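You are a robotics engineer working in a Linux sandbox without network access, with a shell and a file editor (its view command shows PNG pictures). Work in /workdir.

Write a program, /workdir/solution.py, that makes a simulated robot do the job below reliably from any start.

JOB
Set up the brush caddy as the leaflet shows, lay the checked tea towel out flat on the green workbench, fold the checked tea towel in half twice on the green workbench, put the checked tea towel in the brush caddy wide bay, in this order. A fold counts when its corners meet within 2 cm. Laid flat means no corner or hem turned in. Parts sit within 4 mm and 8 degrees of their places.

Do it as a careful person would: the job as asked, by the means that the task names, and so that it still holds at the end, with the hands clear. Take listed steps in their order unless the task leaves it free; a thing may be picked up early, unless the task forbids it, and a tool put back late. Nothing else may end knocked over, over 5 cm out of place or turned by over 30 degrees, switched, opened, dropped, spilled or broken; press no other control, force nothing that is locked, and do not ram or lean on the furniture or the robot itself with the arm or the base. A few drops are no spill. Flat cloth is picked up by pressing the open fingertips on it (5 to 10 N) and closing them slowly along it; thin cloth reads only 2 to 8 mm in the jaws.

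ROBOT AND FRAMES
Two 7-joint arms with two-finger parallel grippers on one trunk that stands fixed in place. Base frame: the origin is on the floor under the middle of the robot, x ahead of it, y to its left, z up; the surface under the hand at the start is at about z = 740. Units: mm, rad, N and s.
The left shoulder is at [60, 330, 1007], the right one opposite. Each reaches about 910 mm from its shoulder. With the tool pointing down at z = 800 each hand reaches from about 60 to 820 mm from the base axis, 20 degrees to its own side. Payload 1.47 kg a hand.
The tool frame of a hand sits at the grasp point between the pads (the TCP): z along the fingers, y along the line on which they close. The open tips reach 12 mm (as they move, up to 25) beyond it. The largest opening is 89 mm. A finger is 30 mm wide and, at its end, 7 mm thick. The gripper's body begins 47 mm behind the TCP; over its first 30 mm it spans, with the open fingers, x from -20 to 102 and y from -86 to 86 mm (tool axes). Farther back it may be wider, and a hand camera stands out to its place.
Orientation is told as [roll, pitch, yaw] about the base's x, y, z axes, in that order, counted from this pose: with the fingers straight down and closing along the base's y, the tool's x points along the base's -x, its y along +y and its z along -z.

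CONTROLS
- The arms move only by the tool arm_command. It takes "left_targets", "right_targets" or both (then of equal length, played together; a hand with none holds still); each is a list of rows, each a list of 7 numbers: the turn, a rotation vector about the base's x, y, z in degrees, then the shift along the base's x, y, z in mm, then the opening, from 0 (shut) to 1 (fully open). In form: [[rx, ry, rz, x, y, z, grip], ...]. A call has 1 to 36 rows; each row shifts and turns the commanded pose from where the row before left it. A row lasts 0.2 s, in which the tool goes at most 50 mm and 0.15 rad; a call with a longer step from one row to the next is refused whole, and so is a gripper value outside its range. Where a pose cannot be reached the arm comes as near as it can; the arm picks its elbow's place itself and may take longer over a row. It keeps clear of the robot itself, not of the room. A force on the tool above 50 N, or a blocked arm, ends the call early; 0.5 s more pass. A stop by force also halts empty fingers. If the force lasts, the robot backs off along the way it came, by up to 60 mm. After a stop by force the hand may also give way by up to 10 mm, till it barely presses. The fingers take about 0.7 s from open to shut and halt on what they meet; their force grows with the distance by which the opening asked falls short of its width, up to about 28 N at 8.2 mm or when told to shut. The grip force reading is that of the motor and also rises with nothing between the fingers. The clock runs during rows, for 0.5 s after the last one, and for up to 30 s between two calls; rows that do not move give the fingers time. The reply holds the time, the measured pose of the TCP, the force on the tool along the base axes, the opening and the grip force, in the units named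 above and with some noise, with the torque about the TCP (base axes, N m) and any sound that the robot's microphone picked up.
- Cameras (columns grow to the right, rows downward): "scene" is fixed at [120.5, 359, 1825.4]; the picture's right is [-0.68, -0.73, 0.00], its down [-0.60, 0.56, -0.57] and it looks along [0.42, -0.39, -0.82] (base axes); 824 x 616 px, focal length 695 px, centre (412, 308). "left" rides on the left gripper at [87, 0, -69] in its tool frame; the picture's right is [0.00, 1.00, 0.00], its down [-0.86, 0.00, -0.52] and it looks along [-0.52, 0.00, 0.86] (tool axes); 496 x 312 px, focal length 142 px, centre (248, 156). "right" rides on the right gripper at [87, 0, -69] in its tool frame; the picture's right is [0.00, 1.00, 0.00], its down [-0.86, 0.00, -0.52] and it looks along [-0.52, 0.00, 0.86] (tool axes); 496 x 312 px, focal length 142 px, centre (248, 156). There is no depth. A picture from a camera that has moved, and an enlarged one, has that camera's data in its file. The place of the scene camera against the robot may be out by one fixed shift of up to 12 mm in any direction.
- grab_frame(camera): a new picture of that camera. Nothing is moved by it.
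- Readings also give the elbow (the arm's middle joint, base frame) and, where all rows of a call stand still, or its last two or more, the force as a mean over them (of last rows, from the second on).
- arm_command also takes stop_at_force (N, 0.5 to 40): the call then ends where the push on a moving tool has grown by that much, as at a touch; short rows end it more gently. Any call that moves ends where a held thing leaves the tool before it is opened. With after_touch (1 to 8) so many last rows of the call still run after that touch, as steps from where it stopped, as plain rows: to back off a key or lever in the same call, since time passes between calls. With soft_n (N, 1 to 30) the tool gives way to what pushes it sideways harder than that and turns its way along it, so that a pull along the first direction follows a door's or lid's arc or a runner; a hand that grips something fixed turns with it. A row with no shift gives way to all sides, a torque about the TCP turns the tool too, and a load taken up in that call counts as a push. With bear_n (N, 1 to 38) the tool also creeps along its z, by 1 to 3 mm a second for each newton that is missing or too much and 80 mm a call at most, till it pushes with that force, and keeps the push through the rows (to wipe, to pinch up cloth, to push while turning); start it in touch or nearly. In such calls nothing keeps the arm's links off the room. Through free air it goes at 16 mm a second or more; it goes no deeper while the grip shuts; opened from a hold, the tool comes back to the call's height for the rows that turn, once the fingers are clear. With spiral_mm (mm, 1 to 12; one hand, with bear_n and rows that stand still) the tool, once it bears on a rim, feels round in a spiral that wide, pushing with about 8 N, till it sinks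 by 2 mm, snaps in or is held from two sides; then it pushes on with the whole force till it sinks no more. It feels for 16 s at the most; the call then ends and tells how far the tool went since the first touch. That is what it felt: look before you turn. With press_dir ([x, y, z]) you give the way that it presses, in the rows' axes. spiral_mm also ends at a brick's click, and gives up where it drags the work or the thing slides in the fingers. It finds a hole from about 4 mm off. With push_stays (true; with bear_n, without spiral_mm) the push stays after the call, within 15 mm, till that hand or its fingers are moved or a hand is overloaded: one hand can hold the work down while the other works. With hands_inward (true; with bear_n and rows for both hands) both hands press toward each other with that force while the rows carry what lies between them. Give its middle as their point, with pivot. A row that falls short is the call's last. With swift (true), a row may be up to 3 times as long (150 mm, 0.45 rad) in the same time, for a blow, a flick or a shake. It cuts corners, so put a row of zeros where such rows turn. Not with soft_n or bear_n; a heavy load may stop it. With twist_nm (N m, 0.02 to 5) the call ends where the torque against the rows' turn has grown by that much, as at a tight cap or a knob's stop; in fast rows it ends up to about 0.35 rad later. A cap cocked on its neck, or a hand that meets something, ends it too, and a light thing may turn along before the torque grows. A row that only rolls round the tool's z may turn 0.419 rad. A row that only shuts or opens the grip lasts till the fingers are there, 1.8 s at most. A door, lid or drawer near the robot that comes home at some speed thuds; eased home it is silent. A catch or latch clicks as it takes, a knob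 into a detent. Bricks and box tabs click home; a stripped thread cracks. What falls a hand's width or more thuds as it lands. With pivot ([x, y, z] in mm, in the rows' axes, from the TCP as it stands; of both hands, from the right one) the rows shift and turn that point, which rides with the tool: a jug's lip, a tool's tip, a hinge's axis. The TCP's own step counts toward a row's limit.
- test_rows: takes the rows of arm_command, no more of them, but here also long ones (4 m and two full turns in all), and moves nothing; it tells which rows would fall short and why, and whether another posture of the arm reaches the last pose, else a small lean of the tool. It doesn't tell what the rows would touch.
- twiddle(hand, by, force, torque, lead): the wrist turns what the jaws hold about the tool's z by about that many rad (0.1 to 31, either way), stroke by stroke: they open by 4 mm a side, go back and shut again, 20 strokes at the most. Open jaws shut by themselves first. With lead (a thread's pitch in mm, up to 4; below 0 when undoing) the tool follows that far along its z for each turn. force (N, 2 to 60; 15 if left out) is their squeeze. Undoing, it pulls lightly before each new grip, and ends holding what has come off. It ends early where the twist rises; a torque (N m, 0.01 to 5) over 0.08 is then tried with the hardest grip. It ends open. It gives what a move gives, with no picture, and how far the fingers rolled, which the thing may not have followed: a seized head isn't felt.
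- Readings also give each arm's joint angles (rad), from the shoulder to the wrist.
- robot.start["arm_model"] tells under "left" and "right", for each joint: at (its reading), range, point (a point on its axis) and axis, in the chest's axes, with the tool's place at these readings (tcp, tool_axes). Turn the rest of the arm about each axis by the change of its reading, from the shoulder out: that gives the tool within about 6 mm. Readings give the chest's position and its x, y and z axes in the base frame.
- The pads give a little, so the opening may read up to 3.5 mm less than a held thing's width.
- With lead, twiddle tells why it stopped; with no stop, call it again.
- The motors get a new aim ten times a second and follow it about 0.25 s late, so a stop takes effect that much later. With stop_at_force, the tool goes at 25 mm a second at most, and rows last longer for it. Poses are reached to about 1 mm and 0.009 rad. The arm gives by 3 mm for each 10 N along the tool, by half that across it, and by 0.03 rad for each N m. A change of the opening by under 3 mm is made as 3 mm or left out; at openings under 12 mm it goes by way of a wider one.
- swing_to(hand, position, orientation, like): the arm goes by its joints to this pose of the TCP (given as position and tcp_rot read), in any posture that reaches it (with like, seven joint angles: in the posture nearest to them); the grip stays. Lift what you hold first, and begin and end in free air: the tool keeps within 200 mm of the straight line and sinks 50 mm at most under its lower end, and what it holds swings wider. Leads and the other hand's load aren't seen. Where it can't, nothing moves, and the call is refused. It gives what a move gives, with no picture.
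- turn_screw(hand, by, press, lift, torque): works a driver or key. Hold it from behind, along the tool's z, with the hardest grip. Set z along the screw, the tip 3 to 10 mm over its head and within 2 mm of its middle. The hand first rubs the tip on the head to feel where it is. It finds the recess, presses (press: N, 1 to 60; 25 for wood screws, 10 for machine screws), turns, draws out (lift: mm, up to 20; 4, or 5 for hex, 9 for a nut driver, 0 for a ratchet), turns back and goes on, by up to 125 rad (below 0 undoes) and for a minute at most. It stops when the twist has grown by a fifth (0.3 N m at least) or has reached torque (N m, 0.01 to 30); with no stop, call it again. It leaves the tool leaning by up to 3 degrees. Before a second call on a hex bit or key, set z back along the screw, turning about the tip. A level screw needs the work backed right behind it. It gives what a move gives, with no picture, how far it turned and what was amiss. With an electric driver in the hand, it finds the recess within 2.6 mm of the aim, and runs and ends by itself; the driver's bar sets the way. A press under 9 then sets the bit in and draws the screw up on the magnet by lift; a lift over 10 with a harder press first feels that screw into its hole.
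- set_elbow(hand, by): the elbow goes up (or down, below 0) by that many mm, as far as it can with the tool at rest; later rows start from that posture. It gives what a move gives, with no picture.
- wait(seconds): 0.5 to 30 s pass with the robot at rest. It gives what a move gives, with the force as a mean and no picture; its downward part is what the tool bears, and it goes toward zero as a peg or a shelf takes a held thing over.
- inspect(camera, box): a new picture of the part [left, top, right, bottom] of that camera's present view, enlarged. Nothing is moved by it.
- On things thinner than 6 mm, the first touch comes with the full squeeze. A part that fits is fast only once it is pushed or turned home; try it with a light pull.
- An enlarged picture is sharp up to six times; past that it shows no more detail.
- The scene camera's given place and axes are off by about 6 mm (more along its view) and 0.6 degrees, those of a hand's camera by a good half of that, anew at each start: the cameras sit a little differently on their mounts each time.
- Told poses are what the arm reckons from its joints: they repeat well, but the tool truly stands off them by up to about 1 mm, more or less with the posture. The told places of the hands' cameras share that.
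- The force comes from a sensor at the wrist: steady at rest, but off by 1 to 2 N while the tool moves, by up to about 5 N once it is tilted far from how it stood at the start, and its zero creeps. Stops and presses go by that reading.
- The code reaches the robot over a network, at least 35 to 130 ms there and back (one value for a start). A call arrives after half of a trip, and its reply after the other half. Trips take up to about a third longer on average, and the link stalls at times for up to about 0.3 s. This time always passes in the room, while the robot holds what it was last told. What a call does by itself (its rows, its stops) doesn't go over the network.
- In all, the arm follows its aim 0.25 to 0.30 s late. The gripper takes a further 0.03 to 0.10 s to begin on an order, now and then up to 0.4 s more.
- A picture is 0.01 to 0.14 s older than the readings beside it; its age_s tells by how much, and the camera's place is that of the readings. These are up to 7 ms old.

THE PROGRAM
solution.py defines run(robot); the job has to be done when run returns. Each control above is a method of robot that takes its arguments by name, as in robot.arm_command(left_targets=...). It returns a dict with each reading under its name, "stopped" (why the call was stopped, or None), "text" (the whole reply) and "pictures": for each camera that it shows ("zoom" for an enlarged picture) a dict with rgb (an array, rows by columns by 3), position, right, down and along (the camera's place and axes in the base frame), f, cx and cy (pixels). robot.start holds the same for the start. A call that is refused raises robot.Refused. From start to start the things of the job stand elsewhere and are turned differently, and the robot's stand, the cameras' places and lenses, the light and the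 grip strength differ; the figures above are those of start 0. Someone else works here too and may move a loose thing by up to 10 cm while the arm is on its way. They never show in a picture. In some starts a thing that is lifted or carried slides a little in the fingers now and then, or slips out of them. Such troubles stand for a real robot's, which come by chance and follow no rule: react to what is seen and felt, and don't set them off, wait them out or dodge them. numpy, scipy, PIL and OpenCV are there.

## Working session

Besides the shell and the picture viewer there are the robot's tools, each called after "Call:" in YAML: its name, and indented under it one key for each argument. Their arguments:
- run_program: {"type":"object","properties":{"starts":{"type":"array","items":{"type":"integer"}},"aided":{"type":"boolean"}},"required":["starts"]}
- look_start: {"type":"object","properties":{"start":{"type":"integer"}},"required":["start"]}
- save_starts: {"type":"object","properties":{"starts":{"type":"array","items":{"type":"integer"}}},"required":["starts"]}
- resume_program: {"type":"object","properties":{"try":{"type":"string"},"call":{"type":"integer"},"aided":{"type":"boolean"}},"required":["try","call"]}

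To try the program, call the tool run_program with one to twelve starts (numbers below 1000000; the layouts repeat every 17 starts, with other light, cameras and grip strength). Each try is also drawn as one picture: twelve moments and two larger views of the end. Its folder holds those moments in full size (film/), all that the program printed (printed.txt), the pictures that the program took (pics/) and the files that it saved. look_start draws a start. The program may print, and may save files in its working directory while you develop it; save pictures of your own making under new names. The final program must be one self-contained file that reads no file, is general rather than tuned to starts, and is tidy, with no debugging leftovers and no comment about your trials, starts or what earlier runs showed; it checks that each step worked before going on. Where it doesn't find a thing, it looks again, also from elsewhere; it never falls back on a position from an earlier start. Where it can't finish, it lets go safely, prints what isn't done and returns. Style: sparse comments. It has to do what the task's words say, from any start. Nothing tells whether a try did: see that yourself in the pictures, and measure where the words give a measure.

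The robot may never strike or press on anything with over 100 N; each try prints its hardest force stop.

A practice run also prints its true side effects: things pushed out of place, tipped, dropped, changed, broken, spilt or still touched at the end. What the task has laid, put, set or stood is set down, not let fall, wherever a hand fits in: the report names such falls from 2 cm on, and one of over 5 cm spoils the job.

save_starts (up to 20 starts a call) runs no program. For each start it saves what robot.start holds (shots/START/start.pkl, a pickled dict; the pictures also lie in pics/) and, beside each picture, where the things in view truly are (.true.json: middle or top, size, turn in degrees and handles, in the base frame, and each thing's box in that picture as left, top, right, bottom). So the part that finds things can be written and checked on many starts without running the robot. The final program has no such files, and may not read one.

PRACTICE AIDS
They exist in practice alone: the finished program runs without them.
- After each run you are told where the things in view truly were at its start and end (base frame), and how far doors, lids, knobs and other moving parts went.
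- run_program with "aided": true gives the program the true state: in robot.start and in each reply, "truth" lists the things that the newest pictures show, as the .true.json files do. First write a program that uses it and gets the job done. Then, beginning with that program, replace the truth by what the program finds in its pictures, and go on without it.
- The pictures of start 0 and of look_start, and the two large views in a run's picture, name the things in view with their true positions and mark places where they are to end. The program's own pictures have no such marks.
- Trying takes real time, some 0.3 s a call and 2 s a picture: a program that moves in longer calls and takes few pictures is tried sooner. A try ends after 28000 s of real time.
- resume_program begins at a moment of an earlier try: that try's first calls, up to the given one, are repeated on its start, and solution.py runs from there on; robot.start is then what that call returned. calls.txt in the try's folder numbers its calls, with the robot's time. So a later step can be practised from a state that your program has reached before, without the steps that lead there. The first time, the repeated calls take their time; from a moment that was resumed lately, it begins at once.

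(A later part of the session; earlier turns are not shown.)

```bash
cd /workdir && cat src/60_towel_seen.py src/70_towel.py
```

```text
# ---------------------------------------------------------------- seeing the towel

class Plan:
    """Pictures laid out on a level plane at 1 mm a pixel; rows run along -x and columns along -y."""

    def __init__(self, views, low, high, z):
        self.origin = np.array(high, float)
        rows, cols = np.ceil(self.origin - low).astype(int)
        self.xy = self.origin - np.stack(np.mgrid[:rows, :cols], -1)
        points = np.concatenate([self.xy, np.full((rows, cols, 1), z)], -1)
        total, weight = np.zeros((rows, cols, 3), np.float32), np.zeros((rows, cols), np.float32)
        for view in views:
            uv = view.project(points).astype(np.float32)
            border = np.minimum(uv, np.float32([view.width - 1, view.height - 1]) - uv).min(-1)
            w = np.clip(border / 10, 0, 1)
            total += w[..., None] * cv2.remap(view.rgb, uv[..., 0], uv[..., 1], cv2.INTER_LINEAR)
            weight += w
        self.seen = weight > 0.05
        self.rgb = total / np.maximum(weight, 1e-3)[..., None]

    def sample(self, image, xy):
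        index = self.origin - np.asarray(xy, float)
        return ndimage.map_coordinates(image, [index[..., 0], index[..., 1]], order=1, mode="nearest")


def disc(radius):
    return cv2.getStructuringElement(cv2.MORPH_ELLIPSE, (2 * radius + 1,) * 2)


def fit_line(points):
    centre = points.mean(0)
    _, s, vt = np.linalg.svd(points - centre, full_matrices=False)
    along = vt[0] * np.sign(vt[0] @ (points[-1] - points[0]))
    return centre, along, s[1] / np.sqrt(len(points))


def crossing(p, u, q, v):
    return p + u * np.linalg.solve(np.array([u, -v]).T, q - p)[0]


class Corner:
    def __init__(self, tip, hems, score):
        self.tip, self.hems, self.score = tip, hems, score
        self.inward = unit(hems[0] + hems[1])


class Cloth:
    """The towel as seen from above: its outline and the corners that lie free."""

    def __init__(self, plan, allowed):
        self.plan = plan
        green, self.blue = chroma(cv2.GaussianBlur(plan.rgb, (0, 0), 0.8))
        allowed = allowed & plan.seen
        bench = allowed & (green > 0.6 * np.percentile(green[allowed], 70))
        level, cast = np.median(green[bench]), np.median(self.blue[bench])
        self.grey = np.log(cv2.GaussianBlur(plan.rgb[..., 0], (0, 0), 0.8) + 6)
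        checks = self.blue - ndimage.median_filter(self.blue[::4, ::4], 9).repeat(4, 0).repeat(4, 1)[
            :green.shape[0], :green.shape[1]] > 0.22
        mask = allowed & (green < 0.42 * level) & (self.blue > cast - 0.75)
        mask = cv2.morphologyEx(np.uint8(mask), cv2.MORPH_OPEN, disc(2))
        labels, n = ndimage.label(cv2.morphologyEx(mask, cv2.MORPH_CLOSE, disc(2)))
        votes = np.bincount(labels[checks & (ndimage.binary_erosion(mask, iterations=3))], minlength=n + 1)
        votes[0] = 0
        self.found = votes.max() > 150
        if not self.found:
            return
        self.mask = ndimage.binary_fill_holes(labels == votes.argmax())
        self.area = float(self.mask.sum())
        self.centre = plan.xy[self.mask].mean(0)
        self.outline = self.trace()
        self.corners = self.find_corners()

    def trace(self):
        """The outline, anticlockwise, a point each millimetre."""
        contour = max(cv2.findContours(np.uint8(self.mask), cv2.RETR_EXTERNAL, cv2.CHAIN_APPROX_NONE)[0], key=len)
        points = ndimage.gaussian_filter1d(self.plan.origin - contour[:, 0, ::-1], 1.5, axis=0, mode="wrap")
        if cv2.contourArea(np.float32(points), True) < 0:
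            points = points[::-1]
        points = np.vstack([points, points[:1]])
        run = np.r_[0, np.cumsum(np.linalg.norm(np.diff(points, axis=0), axis=1))]
        steps = np.arange(0, run[-1], 1.0)
        return np.stack([np.interp(steps, run, points[:, 0]), np.interp(steps, run, points[:, 1])], 1)

    def weave(self, tip, hems, size=30):
        """How well the checks near a corner run along its two hems, from -1 to 1."""
        a, b = np.mgrid[3:size + 3, 3:size + 3]
        patch = self.plan.sample(self.grey, tip + a[..., None] * hems[0] + b[..., None] * hems[1])
        slope = np.gradient(patch, axis=0) + 1j * np.gradient(patch, axis=1)
        return float(np.real(slope ** 4 / (np.abs(slope) ** 2 + 1e-9)).sum() / (np.abs(slope) ** 2).sum())

    def find_corners(self):
        line, n = self.outline, len(self.outline)
        before, after = line - np.roll(line, 12, 0), np.roll(line, -12, 0) - line
        bend = np.degrees(np.arctan2(before[:, 0] * after[:, 1] - before[:, 1] * after[:, 0], (before * after).sum(1)))
        corners = []
        for i in np.flatnonzero((bend > 50) & (bend == ndimage.maximum_filter1d(bend, 25, mode="wrap"))):
            (p, u, e0), (q, v, e1) = (fit_line(line[(i + s * np.arange(4, 30)) % n]) for s in (1, -1))
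            angle = np.degrees(np.arccos(u @ v))
            if not 45 < angle < 130:
                continue
            tip = crossing(p, u, q, v)
            score = self.weave(tip, (u, v)) - abs(angle - 90) / 70 - 0.2 * (e0 + e1) - max(0, norm(tip - line[i]) - 3) / 12
            corners.append(Corner(tip if norm(tip - line[i]) < 6 else line[i], (u, v), score))
        return sorted(corners, key=lambda c: -c.score)

    def corner_near(self, xy, within):
        near = [c for c in self.corners if norm(c.tip - xy) < within]
        return max(near, key=lambda c: c.score - norm(c.tip - xy) / (2 * within)) if near else None

    def point(self, way):
        """The tip that lies farthest that way, and the direction from it into the cloth."""
        tip = self.outline[np.argmax(self.outline @ way)]
        corner = self.corner_near(tip, 12)
        if corner and corner.score > -0.4:
            return corner.tip, corner.inward
        return tip, unit(self.plan.xy[self.mask & (np.linalg.norm(self.plan.xy - tip, axis=-1) < 45)].mean(0) - tip)

    def ends(self):
        """Two ends that lie far apart, true corners if there are such; the left one first."""
        far = self.farthest_from(self.farthest_from(self.centre))
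        ends = [c for c in self.corners if c.score > -0.6]
        for way in np.outer([1, -1], unit(far - self.farthest_from(far))):
            tip, inward = self.point(way)
            ends.append(Corner(tip, [inward] * 2, -0.7))
        pair = max(((a, b) for a in ends for b in ends), key=lambda p: norm(p[0].tip - p[1].tip) + 40 * (p[0].score + p[1].score))
        return sorted(pair, key=lambda c: c.tip[0] / 3 - c.tip[1])

    def box(self):
        """The middle, the long direction (to the left), the length and the width of the rectangle round it."""
        centre, size, angle = cv2.minAreaRect(np.float32(self.outline))
        along = direction(angle + 90 * (size[1] > size[0]))
        return np.array(centre), along * np.sign(along[1]), max(size), min(size)

    def quad(self):
        """The four lines that fit the outline, as their crossings: far left, near left, near right, far right."""
        n = len(self.outline)
        ends = [np.argmax(self.outline @ direction(heading(self.box()[1]) % 90 // 45 * -90 + heading(self.box()[1]) % 90 + a))
                for a in (45, 135, 225, 315)]
        sides = []
        for a, b in zip(ends, np.roll(ends, -1)):
            length = max((b - a) % n, 10)
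            sides.append(fit_line(self.outline[(a + np.arange(length // 10, length - length // 10)) % n])[:2])
        return np.array([crossing(*sides[k - 1], *sides[k]) if abs(sides[k - 1][1] @ sides[k][1]) < 0.9 else self.outline[ends[k]]
                         for k in range(4)])

    @property
    def axes(self):
        """The directions of the weave: the one that is nearest to ahead, and the one to its left."""
        slope = (np.gradient(self.grey, axis=0) + 1j * np.gradient(self.grey, axis=1))[ndimage.binary_erosion(self.mask, iterations=4)]
        ahead = direction(np.degrees(np.angle((slope ** 4 / (np.abs(slope) ** 2 + 1e-9)).sum())) / 4)
        return ahead, perp(ahead)

    def four(self):
        """The likeliest corners of a towel that lies open: far left, near left, near right, far right."""
        corners = []
        for angle in heading(self.axes[0]) + np.array([45, 135, 225, 315]):
            way = direction(angle)
            tip, inward = self.point(way)
            near = [c for c in self.corners if c.score > -0.5 and (tip - c.tip) @ way < 35 and c.inward @ way < -0.5
                    and unit(c.tip - self.centre) @ way > 0.9]
            corners.append(near[0] if near else Corner(tip, [inward] * 2, -1.0))
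        return corners

    def frame(self):
        """The corners of the rectangle round it that runs along the weave, in the same order."""
        axes = np.array(self.axes)
        (near, right), (far, left) = np.percentile(self.outline @ axes.T, [1, 99], axis=0)
        return np.array([[far, left], [near, left], [near, right], [far, right]]) @ axes

    def nearest_to(self, xy):
        return self.outline[np.argmin(np.linalg.norm(self.outline - xy, axis=1))]

    def farthest_from(self, xy):
        return self.outline[np.argmax(np.linalg.norm(self.outline - xy, axis=1))]



# ---------------------------------------------------------------- handling cloth

LOW = BENCH + 26
DOWN = [0, 0, -1]


def standing(hand, xy, R):
    """The pose, leant as far as the reach needs, in which the lowest edge of the shut fingertips is on the bench at xy."""
    pose = None, R
    for _ in range(3):
        edge = sum(half * axis * np.clip(-8 * axis[2], -1, 1) for half, axis in ((15, pose[1][:, 0]), (7, pose[1][:, 1])))
        pose = hand.tip_pose(at(xy, BENCH - 3) - edge, R, 50)
    if not hand.reaches(*pose):
        raise Failed("the towel is out of reach")
    return pose


def facing(hand, xy, yaw):
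    """Of the two yaws that close along the same line, the one that is farther from the wrist's stop."""
    return yaw + 180 * (abs(wrap(yaw - hand.bearing(xy))) < 90)


class Handling:
    """Moves for cloth in the free part of the bench, between the caddy and the right wall."""

    def __init__(self, scene):
        self.scene, self.rig, self.left, self.right = scene, scene.rig, scene.rig.left, scene.rig.right
        self.wall, self.back = scene.left_edge - 1190, scene.front + 400
        if scene.leaflet:
            edge = scene.leaflet.point(grid(0, np.linspace(-210, 210, 22), 0))
            self.back = np.min(edge[(edge[:, 1] < Room.SIDE) & (edge[:, 1] > -620), 0], initial=scene.front + 600)
        # Where the near left corner of the open towel belongs.
        self.home = np.array([max(scene.front + 25, np.clip(self.back - 360, 262, 285)), Room.SIDE - 55])
        log("SITE", self.home, self.back)  # DEV

    def view(self, xy, height, side):
        hand, scene = self.right, self.scene
        self.rise(hand, 150)
        hand.grip = FULL_OPENING
        eye = at(xy, BENCH + height)
        hand.travel(*hand.leaning(*eye_at(eye, tool(180, -13)), eye))
        plan = Plan(panorama(hand), (scene.front - 10, self.wall + 15), (self.home[0] + 440, side), BENCH + 2)
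        cloth = Cloth(plan, (plan.xy[..., 0] > scene.front + 2) & ~np.any([t.covers(plan.xy, 3) for t in scene.furniture()], 0))
        note_cloth(cloth)  # DEV
        return cloth

    def look(self, offset=(150, -200), height=450):
        """The towel from above; where it does not show, from other places."""
        for shift, side in (((0, 0), 10), ((90, -120), 10), ((60, 130), 260)):
            cloth = self.view(self.home + offset + shift, height, Room.SIDE + side)
            if cloth.found:
                return cloth
            self.let_go()
            height = 450
        raise Failed("the towel is not to be seen")

    def rise(self, hand, height):
        if hand.p[2] < BENCH + height - 5:
            hand.move(hand.leaning(at(hand.p, BENCH + height), hand.R, hand.p))

    def stance(self, hand, places, yaws, opening):
        """An orientation with the fingertips level with each other, in which the hand can work at the places."""
        blocks, points = self.scene.obstacles(), gripper(opening)
        for pitch in sorted(range(-45, 46, 3), key=abs):
            for yaw in yaws:
                R = tool(hand.allows(places[0], yaw), pitch)
                if all(clearance(at(xy, LOW) + points @ R.T, blocks) > 5 and hand.reaches(at(xy, LOW - 8), R)
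                       and hand.reaches(at(xy, LOW + 40), R) for xy in places):
                    return R
        raise Failed("the towel is out of reach")

    def hover(self, hand, xy, R, opening):
        self.rise(hand, 125)
        hand.grip = opening
        above = hand.leaning(at(xy, LOW + 100), R, at(xy, LOW + 100))
        carry(hand, above, self.scene.obstacles())
        if hand is self.right and not -0.1 < hand.q[2] < 0.8:
            hand.swing(*above, 0.4)

    def touch(self, hand, xy, R, height=12):
        if hand.move((at(xy, LOW + height), R)) or norm(hand.p[:2] - xy) > 8:
            raise Failed("the hand did not get to the towel")
        hand.shift([0, 0, -height - 22], stop_at_force=2.5)

    def gather(self, hand, force):
        hand.play([hand.row()] * 2 + hand.grip_rows(0, int(hand.grip / 7.2)) + [hand.row()], bear_n=force, press_dir=DOWN)
        log("PINCH", hand.side, hand.tip, hand.yaw, np.degrees(norm(split_pose(hand.R)[0])), hand.opening, hand.read("grip_force"))  # DEV
        hand.shift(10 * UP)

    def pinch(self, hand, xy, yaw, inward, opening=36, force=5, height=12):
        """Gathers a ridge between the fingertips; a narrow, light pinch takes the top layer alone."""
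        R = self.stance(hand, [xy, xy + 15 * inward], [yaw], opening)
        self.hover(hand, xy, R, opening)
        xy = xy + inward * min(np.degrees(norm(split_pose(R)[0])), 7)
        for n in range(3):
            self.touch(hand, xy + 4 * n * inward, R, height)
            self.gather(hand, force + 1.5 * n)
            if hand.opening > 1.4:
                return
            hand.set_grip(opening + 10 * n + 10)
        raise Failed("the fingers missed the towel")

    def pinch_corner(self, hand, corner, height=12):
        """Pinches a ridge that runs out to the tip."""
        xy = corner.tip + 24 * corner.inward
        self.pinch(hand, xy, facing(hand, xy, heading(corner.inward)), corner.inward, height=height)

    def pinch_hem(self, hand, tip, along, across):
        """Pinches a ridge that runs along one hem of a corner."""
        xy = tip + 24 * along + 22 * across
        self.pinch(hand, xy, facing(hand, xy, heading(along)), along, 38)

    def pinch_layers(self, hand, xy, R, least):
        """Raises a ridge in all layers, then eases off before closing on it, so that no layer is gathered more than another."""
        p, R = standing(hand, xy, R)
        self.hover(hand, p[:2], R, 58)
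        for opening in np.array((58, 62, 66)) + PAR.get("o", 0):
            hand.grip = opening
            self.touch(hand, p[:2], R, 20)
            hand.play([hand.row()] * 2 + hand.grip_rows(opening - PAR.get("by", 36), 5) + [hand.row()], bear_n=9, press_dir=DOWN)
            spy(self, "ridge")  # DEV
            hand.play([hand.row(PAR.get("up", 6) * UP)] + hand.grip_rows(0, 2) + [hand.row()] * 2)
            log("PINCH", hand.side, hand.tip, hand.yaw, np.degrees(norm(split_pose(hand.R)[0])), hand.opening, hand.read("grip_force"))  # DEV
            spy(self, "pinched")  # DEV
            if hand.opening > least:
                return
            hand.shift(-8 * UP, stop_at_force=2.5)
            hand.play([hand.row()] + hand.grip_rows(opening, 6) + [hand.row()], bear_n=9, press_dir=DOWN)
            hand.shift(30 * UP)
        raise Failed("the fingers do not get the layers")

    def release(self, *hands, smooth=False):
        """Sets the pinches down; the opening fingers may smooth them out."""
        for hand in hands if smooth else ():
            hand.shift([0, 0, LOW - 8 - hand.p[2]], speed=20, stop_at_force=2.5)
            hand.play([hand.row()] + hand.grip_rows(36, 4) + [hand.row()], bear_n=3, press_dir=DOWN)
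        self.rig.play({h: h.grip_rows(36, 1 if smooth else 3) + self.withdrawal(h) for h in hands})

    def withdrawal(self, hand):
        top = hand.p + 50 * (UP - hand.R[:, 2])
        return hand.rows(hand.p + 10 * (UP - hand.R[:, 2]), hand.leaning(top, hand.R, top))

    def park_left(self):
        hand = self.left
        if hand.p[1] < 0:
            hand.move(hand.leaning(at(hand.p, max(hand.p[2], BENCH + 250)), hand.R, hand.p))
            hand.travel(*hand.pose([400, 40, BENCH + 320], 110))

    def shake(self, *hands):
        self.rig.play({h: [h.row([0, 0, 110]), h.row([0, 0, -110])] * 3 + [h.row()] * 3 for h in hands}, swift=True)
        self.check_hold(*hands)

    def check_hold(self, *hands):
        if any(hand.opening < 0.5 for hand in hands):
            raise Failed("the towel slipped out")

    def pair(self, grips, span, ahead, height, back=0.0, aside=-18):
        """Places for the fingertips of both hands, counted from home; back swings the fingers toward the robot."""
        x, y = self.home + [ahead, aside]
        return [(np.array([x, y - offset, BENCH + height]), turn([0, 1, 0], back) @ R) for offset, R in zip((0, span), grips)]

    def lift(self, stop, height=110):
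        left, right = self.left, self.right
        apart = unit(at(right.p - left.p, 0))
        self.rig.together([(h.tip + height * UP + s * 0.07 * height * apart, h.R) for h, s in ((left, 1), (right, -1))], stop)
        self.check_hold(left, right)

    def stretch(self, grips, most):
        """Draws what both hands hold taut along y, with room to shake it; returns the span."""
        left, right = self.left, self.right
        by = np.array([0, norm(left.tip - right.tip) - most, 0])
        self.rig.play({left: left.rows(left.tip_pose(left.tip, grips[0], 125)),
                       right: right.rows((right.p, right.tip_pose(right.tip + 0.8 * by, grips[1], 125)[1]))})
        if not right.shift(by, speed=20, stop_at_force=3):
            raise Failed("the towel slipped out")
        right.shift([0, 8, 0])
        log("SPAN", norm(left.tip - right.tip))  # DEV
        return norm(left.tip - right.tip)

    def draw_on(self, grips, span, height, stops, aside=-18):
        """Lets the hanging cloth down before the bench and draws it on over the edge, which combs it out."""
        edge = self.scene.front - 25 - self.home[0]
        down = [self.pair(grips, span, *stop, aside) for stop in ((edge + 60, height, 30), (edge, height, 42), (edge, 60, 42))]
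        try:
            self.rig.together(*down, speed=30)
        except Failed:
            self.right.swing(self.right.p, self.right.R, -0.4)
            self.rig.together(*down[1:], speed=30)
        spy(self, "drawn")  # DEV
        self.rig.together(*[self.pair(grips, span, *stop, aside) for stop in ((edge + 70, stops[0][1] + 12, 20), *stops)], speed=25)
        spy(self, "drawn")  # DEV
        self.check_hold(self.left, self.right)

    def rub(self, tracks, height=25):
        """Presses shut fingertips on the cloth and takes it along tracks, each a list of (place, orientation)."""
        rows = {}
        for hand, track in tracks.items():
            poses = [standing(hand, xy, R) for xy, R in track]
            self.hover(hand, poses[0][0][:2], poses[0][1], 0)
            self.touch(hand, poses[0][0][:2], poses[0][1], height)
            log("RUB", hand.side, [int(np.degrees(norm(split_pose(R)[0]))) for _, R in poses])  # DEV
            steps = [(b[0] - a[0], np.degrees(rotvec(b[1] @ a[1].T))) for a, b in zip(poses, poses[1:])]
            rows[hand] = [hand.row()] + [hand.row(shift, spin * min(1, 8 / (norm(spin) + 1e-9))) for shift, spin in steps] + [hand.row()]
        self.rig.play(rows, bear_n=4, press_dir=DOWN)
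        self.rig.play({hand: self.withdrawal(hand) for hand in tracks})
        self.park_left()

    def turn_round(self, centre, angle):
        """Turns the cloth by about a quarter, with two fingertips, and brings its middle to the middle of the site."""
        goal, tracks = self.home + [155, -155], {}
        for hand, side, yaw in ((self.left, 1, 135), (self.right, -1, 225)):
            tracks[hand] = [(centre + s * (goal - centre) + side * 110 * direction(107 + angle * (s - 0.5)), tool(yaw + angle * (s - 0.5)))
                            for s in np.linspace(0, 1, 23)]
        self.rub(tracks)

    def let_go(self):
        """Sets down whatever is held, on the bench."""
        holding = [hand for hand in (self.left, self.right) if hand.grip == 0 and hand.opening > 0.5]
        for hand in (self.left, self.right):
            if hand not in holding:
                hand.set_grip(36)
                self.rise(hand, 150)
        if self.left not in holding:
            self.park_left()
        elif self.right not in holding:
            self.right.travel(*self.right.pose(at(self.home + [100, -400], BENCH + 300), 225))
        if holding:
            middle = np.mean([hand.tip for hand in holding], 0)
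            place = self.home + [170, -150 if self.right in holding else -40]
            for shift in (at(place, middle[2]) - middle, (BENCH + 25 - middle[2]) * UP):
                self.rig.play({hand: hand.rows(hand.tip_pose(hand.tip + shift, hand.R), speed=30) for hand in holding})
            self.release(*holding)
        self.park_left()
```

```bash
cd /workdir && cat src/75_spread.py src/80_fold.py exp/g0.py exp/v1.py exp/v2.py exp/v4.py
```

```text
# ---------------------------------------------------------------- laying the towel flat

WIDTH, LENGTH = 300.0, 312.0


class Spreading(Handling):
    def in_left_reach(self, xy):
        return norm(xy - self.left.chain.shoulder[:2]) < 790

    def draw_out(self, ends):
        """Draws the ends of the heap apart; if the left hand cannot do its part, the right one brings it nearer."""
        length = norm(ends[0].tip - ends[1].tip)
        hands = (self.left, self.right) if self.in_left_reach(ends[0].tip) and length > 170 else (self.right,)
        tracks = {}
        for hand, end, aside, inward in zip(hands, ends, (0, min(length + 110, 380)), (-90, 90)):
            start, goal = end.tip + 12 * end.inward, self.home + [110, -5 - aside]
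            yaw, swing = facing(hand, start, heading(end.inward)), np.clip(wrap(inward - heading(end.inward)), -45, 45)
            tracks[hand] = [(start + s * (goal - start), tool(yaw + s * swing)) for s in np.linspace(0, 1, 16)]
        self.rub(tracks, 35)
        return len(hands) == 2

    def hang(self, grips, most):
        span = min(norm(self.left.tip - self.right.tip), most - 60)
        self.lift(self.pair(grips, span, 110, 325))
        span = self.stretch(grips, most)
        self.shake(self.left, self.right)
        spy(self, "hung")  # DEV
        return span

    def unfurl(self, ends):
        """Hangs the towel from two ends; from a diagonal it is laid down as a triangle and taken by a third corner."""
        left, right = self.left, self.right
        self.pinch_corner(right, ends[1], 25)
        if ends[0].score > -0.3:
            self.pinch_hem(left, ends[0].tip, *sorted(ends[0].hems, key=lambda hem: -hem[0]))
        else:
            self.pinch_corner(left, ends[0], 25)
        grips = tool(120), tool(90)
        span = self.hang(grips, 430)
        if span > 310:
            far = min(300, self.back - 45 - self.home[0])
            self.rig.together(*[self.pair(grips, span - 6, *stop)
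                                for stop in ((far, 230), (far - 105, 165), (far - 255, 42), (far - 280, 12))])
            self.release(right)
            head = left.tip[:2]
            cloth = self.look((170, -260), 340)
            tip, inward = cloth.point(unit(perp(cloth.farthest_from(head) - head)))
            if not 190 < norm(tip - head) < 320:
                raise Failed("no corner came free")
            corner = cloth.corner_near(tip, 5)
            hems = corner.hems if corner and corner.score > -0.4 else [direction(heading(inward) + a) for a in (45, -45)]
            self.pinch_hem(right, tip, *sorted(hems, key=lambda hem: -hem[1]))
            mark("open")  # DEV
            span = self.hang((tool(90), tool(90)), 340)
        far = min(305, self.back - 50 - self.home[0])
        self.draw_on((tool(90), tool(90)), span, 325, ((far, 45, 5), (far - 10, 22, 5), (far - 28, 9, 5)))
        self.release(right, left, smooth=True)
        self.park_left()

    def stroke(self, hand, corner, tip, inward):
        """Where a hand begins and ends when it drags a corner to a new tip and direction."""
        start, end = corner.tip + 34 * corner.inward, tip + 34 * inward
        yaws = sorted((heading(corner.inward) + side for side in (-90, 90)), key=lambda yaw: abs(wrap(yaw - hand.bearing(start) + 180)))
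        R = self.stance(hand, [start, end, end - 24 * inward], yaws, 48)
        goal = turn(UP, np.clip(wrap(heading(inward) - heading(corner.inward)), -40, 40)) @ R
        return start, R, end, goal if hand.reaches(at(end - 24 * inward, LOW), goal) else R, inward

    def smooth(self, strokes):
        """Drags corners to their places and strokes them out: one finger holds the cloth while the other opens."""
        for hand, (start, R, *_) in strokes.items():
            self.hover(hand, start, R, 0)
            self.touch(hand, start, R, 25)
        n = max(len(hand.path((at(end, hand.p[2]), R), speed=10, spin=5)) for hand, (_, _, end, R, _) in strokes.items())
        rows = {}
        for hand, (_, _, end, R, inward) in strokes.items():
            rows[hand] = [hand.row()] + [hand.row(at(end - hand.p[:2], 0) / n, np.degrees(rotvec(R @ hand.R.T)) / n)] * n
            outward = -at(unit(R[:2, 1]), 0) * np.sign(R[:2, 1] @ inward)
            for hand.grip in np.linspace(0, 48, 7)[1:]:
                rows[hand].append(hand.row(4 * outward))
            rows[hand] += [hand.row()] * 2
        self.rig.play(rows, bear_n=4, press_dir=DOWN)
        self.rig.play({hand: self.withdrawal(hand) for hand in strokes})
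        self.park_left()

    def smooth_hem(self, cloth, far):
        """Draws the far or the near hem out to the towel's full size."""
        corners, (ahead, aside) = cloth.four(), cloth.axes
        ends, others, out = (corners[::3], corners[1:3], ahead) if far else (corners[1:3], corners[::3], -ahead)
        depth = max(np.mean([c.tip @ out for c in others]) + LENGTH, *(c.tip @ out for c in ends)) + 4
        if far:
            depth += max(self.home[0] - 10 - np.mean([c.tip[0] for c in others]), 0)
        middle, jobs = np.mean([c.tip @ aside for c in corners]), []
        for corner, side in zip(ends, (aside, -aside)):
            goal = depth * out + max(middle * (side @ aside) + WIDTH / 2 + 7, corner.tip @ side) * side
            goal[0] = np.clip(goal[0], min(corner.tip[0], max(self.scene.front + 10, 240)),
                              max(corner.tip[0], min(self.back - 35, self.home[0] + 325)))
            jobs.append((corner, goal, -unit(side + out)))
            log("SMOOTH", far, corner.tip, goal, corner.score)  # DEV
        try:
            strokes = [{self.right: self.stroke(self.right, *jobs[1]), self.left: self.stroke(self.left, *jobs[0])}]
        except Failed:
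            strokes = [{self.right: self.stroke(self.right, *job)} for job in jobs]
        for stroke in strokes:
            self.smooth(stroke)

    def iron(self, cloth):
        """Pushes the near corners over the bench's edge and draws them back with the fingertips low over them,
        so that the edge opens what is tucked under."""
        frame, tracks = cloth.frame(), {}
        for hand, corner, side in ((self.left, frame[1], 1), (self.right, frame[2], -1)):
            near = cloth.outline[cloth.outline[:, 0] < corner[0] + 70]
            y = side * np.max(side * near[:, 1], initial=side * corner[1] - 80) - 21 * side
            fold = cloth.outline[np.abs(cloth.outline[:, 1] - y) < 7, 0].min()
            depth = np.clip(fold - corner[0], 20, 60) + 22
            out = np.linspace(fold + depth, self.scene.front + 7, 12)
            back = np.linspace(out[-1], out[-1] + 2 * depth - 15, 12)
            tracks[hand] = [(np.array([x, y]), tool(180, 7)) for x in np.r_[out, [out[-1]] * 3, back]]
            log("IRON", hand.side, fold, y, depth)  # DEV
        self.rub(tracks, 35)

    def brush(self, fold, goal):
        """Glides a fingertip outward just over the cloth, which opens what is folded on top."""
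        hand, out = self.right, unit(goal - fold)
        start, end = fold - (norm(goal - fold) + 24) * out, goal + 4 * out
        yaw = facing(hand, start, heading(out) + 90)
        R = self.stance(hand, [start, end], [yaw, yaw + 180], 0)
        self.hover(hand, start, R, 0)
        self.touch(hand, start, R, 25)
        hand.shift(2.5 * UP)
        hand.move(at(end, hand.p[2]), speed=8)
        hand.shift(-6 * UP, stop_at_force=2.5)
        hand.play(self.withdrawal(hand))

    def tidy(self, cloth, done):
        """The next small repair on a towel that lies nearly open; returns its name, or None if none is left."""
        frame, corners = cloth.frame(), cloth.four()
        gaps = [norm(cloth.nearest_to(xy) - xy) for xy in frame]
        bad = [corner.score < -0.3 and gap > 7 for corner, gap in zip(corners, gaps)]
        log("GAPS", np.array(gaps), bad)  # DEV
        last = done[-1] if done else "iron"
        if len(done) > 9 or done.count("failed") > 1:
            return None
        if last in ("iron", "turn") and (last == "iron" or cloth.area < 0.85 * WIDTH * LENGTH):
            mark("far")  # DEV
            self.smooth_hem(cloth, True)
            return "far"
        if any(bad) and "brush" not in done:
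            mark("brush")  # DEV
            for xy in frame[bad]:
                self.brush(cloth.nearest_to(xy), xy)
            return "brush"
        if not any(bad) and "near" not in done[-2:]:
            mark("near")  # DEV
            self.smooth_hem(cloth, False)
            return "near"
        if (bad[1] or bad[2]) and "iron" not in done[-2:] or "turn" in done[-2:] and "iron" not in done[-2:]:
            mark("iron")  # DEV
            self.iron(cloth)
            return "iron"
        mark("turn")  # DEV
        self.turn_round(cloth.centre, (90 if bad[0] or bad[1] else -90) - heading(cloth.axes[0]))
        return "turn"

    def spread(self):
        """Returns the towel as seen lying flat."""
        drawn, done = False, []
        for _ in range(40):
            if self.rig.reply["clock"] > TRUTH.get("until", 1e9): break  # DEV
            cloth = self.look()
            share = cloth.area / WIDTH / LENGTH
            try:
                if share > 0.65 or done[-1:] == ["iron"]:
                    scores = [corner.score for corner in cloth.four()]
                    log("FOUR", share, np.array(scores), done)  # DEV
                    if share >= 0.965 and min(scores) > -0.05 or share > 0.945 and min(scores) > -0.2 and len(done) >= 2:
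                        return cloth
                    done.append(self.tidy(cloth, done))
                    if done[-1]:
                        continue
                done, ends = [], cloth.ends()
                log("ENDS", *[v for c in ends for v in (c.tip, c.score)])  # DEV
                if not drawn or not self.in_left_reach(ends[0].tip):
                    mark("draw")  # DEV
                    drawn = self.draw_out(ends)
                    continue
                drawn = False
                mark("tri")  # DEV
                self.unfurl(ends)
            except Failed as trouble:
                log("TROUBLE", trouble)  # DEV
                print(f"Looking again: {trouble}.")
                done.append("failed")
                self.let_go()
        raise Failed("the towel does not lie flat")


# ---------------------------------------------------------------- folding and stowing

class Towel(Spreading):
    def fold_across(self, cloth):
        """Lifts the towel by the middles of its side hems and draws both halves onto the bench together."""
        corners = np.array([corner.tip for corner in cloth.four()])
        left, right = corners[:2].mean(0), corners[2:].mean(0)
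        across, grips = unit(right - left), (tool(90), tool(270))
        self.pinch(self.right, right - 17 * across, heading(across), -across, 42, 6)
        self.pinch(self.left, left + 17 * across, heading(-across), across, 42, 6)
        self.lift(self.pair(grips, norm(right - left) - 60, 130, 182))
        span = self.stretch(grips, 340)
        spy(self, "halves")  # DEV
        self.draw_on(grips, span, 182, ((140, 18, 5), (152, 9, 5)))
        self.release(self.right, self.left)
        self.park_left()

    def fold_again(self, cloth):
        """The same with the strip, which lies along x."""
        corners = cloth.quad()
        left, right = corners[:2].mean(0), corners[2:].mean(0)
        aside, pitches = unit(left - right), (-30, 10)
        self.pinch_layers(self.right, right + 16 * aside, tool(heading(aside), pitches[1]), 2.9)
        self.pinch_layers(self.left, left - 16 * aside, tool(heading(aside), pitches[0]), 1.5)
        grips, span = [tool(90, pitch) for pitch in pitches], norm(self.left.tip - self.right.tip)
        self.lift(self.pair(grips, span, 130, 165, aside=-105), 60)
        spy(self, "quarters")  # DEV
        if PAR.get("shake"):
            self.lift(self.pair(grips, span, 130, 190, aside=-105), 0); self.shake(self.left, self.right); spy(self, "shaken")
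        self.draw_on(grips, span, 165, ((136, 18, 5), (148, 9, 5)), -105)
        self.release(self.right, self.left)
        self.park_left()

    def push_aside(self, cloth, y):
        """Drags the folded towel to the right of y."""
        by = y - cloth.outline[:, 1].max()
        if by < 0:
            self.rub({self.right: [(cloth.centre + [0, s * by - 35], tool(180)) for s in np.linspace(0, 1, 16)]})

    def scoop(self, edge, inward, yaw, depth=70):
        """Gathers all layers from an edge: the outer finger sweeps in while the inner one stands on the cloth."""
        hand, opening = self.right, depth + 6
        xy, R = edge + inward * (opening / 2 - 6), turn(at(perp(inward), 0), -3) @ tool(yaw)
        self.hover(hand, xy, R, opening)
        self.touch(hand, xy, R, 20)
        rows = [hand.row()] * 2
        for hand.grip in np.linspace(opening, 14, 13)[1:]:
            rows.append(hand.row(at(inward, 0) * (opening - 14) / 24))
        hand.play(rows + hand.grip_rows(0) + [hand.row()] * 2, bear_n=12, press_dir=DOWN)
        log("SCOOP", hand.opening, hand.p)  # DEV

    def stow(self, cloth):
        """Carries the folded towel by its far edge and draws it into the wide bay, over the near rim."""
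        hand, caddy = self.right, self.scene.caddy
        corners, side = cloth.quad(), np.sign(direction(caddy.yaw)[1])
        inward = unit(perp(corners[0] - corners[3]))
        self.scoop((corners[0] + corners[3]) / 2, inward, heading(inward) - 90 * side)
        bay, away, R = caddy.point([Caddy.BAY, 0, 0])[:2], direction(caddy.yaw - 90 * side), tool(caddy.yaw)

        def over(ahead, height):
            return hand.tip_pose(at(bay + ahead * away, BENCH + height), R)

        hand.move(at(hand.p, BENCH + 200), hand.leaning(at(hand.p, BENCH + 330), hand.R, hand.p), speed=25)
        self.check_hold(hand)
        hand.move(over(-115, 305), over(-115, 130), speed=20)
        self.rig.wait(1.0)
        self.check_hold(hand)
        spy(self, "over bay")  # DEV
        hand.move(over(-115, 100), over(-85, 78), over(-40, 55), over(5, 32), over(18, Caddy.FLOOR + 14), speed=15)
        hand.shift([0, 0, -25], stop_at_force=2.5)
        rows = [hand.row()]
        for hand.grip in np.linspace(14, 60, 7)[1:]:
            rows.append(hand.row(at(away, 0) * 3.8))
        hand.play(rows + [hand.row()], bear_n=4, press_dir=DOWN)
        hand.move(hand.p + 30 * UP, hand.p + 220 * UP, speed=30)


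def guard(fn):
    def run(robot):
        try: fn(robot)
        except Exception as e:
            import traceback
            print("FAILED",repr(e)); log("FAILED",repr(e)); log(traceback.format_exc())
    return run
def begin(robot):
    if robot.start['clock']>1:
        rig,S,R=load_state(robot); robot.start['pictures']={k:robot.grab_frame(camera=k)['pictures'][k] for k in ('left','right')}
    else:
        rig=Rig(robot); S=Scene(rig); A=Assembly(S); R=Room(S)
        print("LEFT", A.run())
        R.make(); save_state(S,R)
    return rig,S,R,Towel(S)
def opened(): return TRUTH['checked tea towel']['lies_open']
def close(T,xy,h=230):
    hand=T.right; T.rise(hand,150); eye=at(xy,BENCH+h); hand.travel(*hand.leaning(*eye_at(eye,tool(180,-13)),eye)); TRUTH['tag']='close'
    zoom(hand,at(xy,BENCH)+grid([-90,90],[-100,100],0),5); TRUTH['tag']=''; true_towel()
def say(label):
    t=TRUTH['checked tea towel']; C=np.array(t['own_corners']); D=np.linalg.norm(C[:,None]-C,axis=-1)[np.triu_indices(4,1)]
    print(label,t['lies_open'],D.round().astype(int).tolist(),(C[:,2]-740).round().astype(int).tolist()); log("SAY",label,t['lies_open'],D.round().astype(int).tolist(),(C[:,2]-740).round().astype(int).tolist())
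def finish(rig,S,R,T,cl):
    say('flat')
    mark('fold1'); T.fold_across(cl); cl=T.look(); say('fold1 %d %d'%cl.box()[2:])
    mark('spin'); c,along,_,_=cl.box(); T.turn_round(c,180-heading(along)); cl=T.look(); say('spin %d %d'%cl.box()[2:])
    mark('fold2'); T.fold_again(cl); cl=T.look(); close(T,cl.centre); say('fold2 %d %d'%cl.box()[2:])
    mark('restore'); T.push_aside(cl,S.caddy.xy[1]-R.moved['caddy']-185); R.restore(); T.park_left(); cl=T.look(); say('before')
    mark('stow'); T.stow(cl); close(T,S.caddy.point([Caddy.BAY,0,0])[:2],330); say('stowed')
@guard
def run(robot):
    rig,S,R,T=begin(robot); TRUTH['until']=rig.reply['clock']+330
    finish(rig,S,R,T,T.spread())
@guard
def run(robot):
    rig,S,R,T=begin(robot); cl=T.look(); say('strip')
    mark('fold2'); T.fold_again(cl); cl=T.look(); say('fold2 %d %d'%cl.box()[2:])
    print(''.join(l[:150] for l in open('log.txt') if l.startswith(('PINCH','SPY','TOWEL'))))
```

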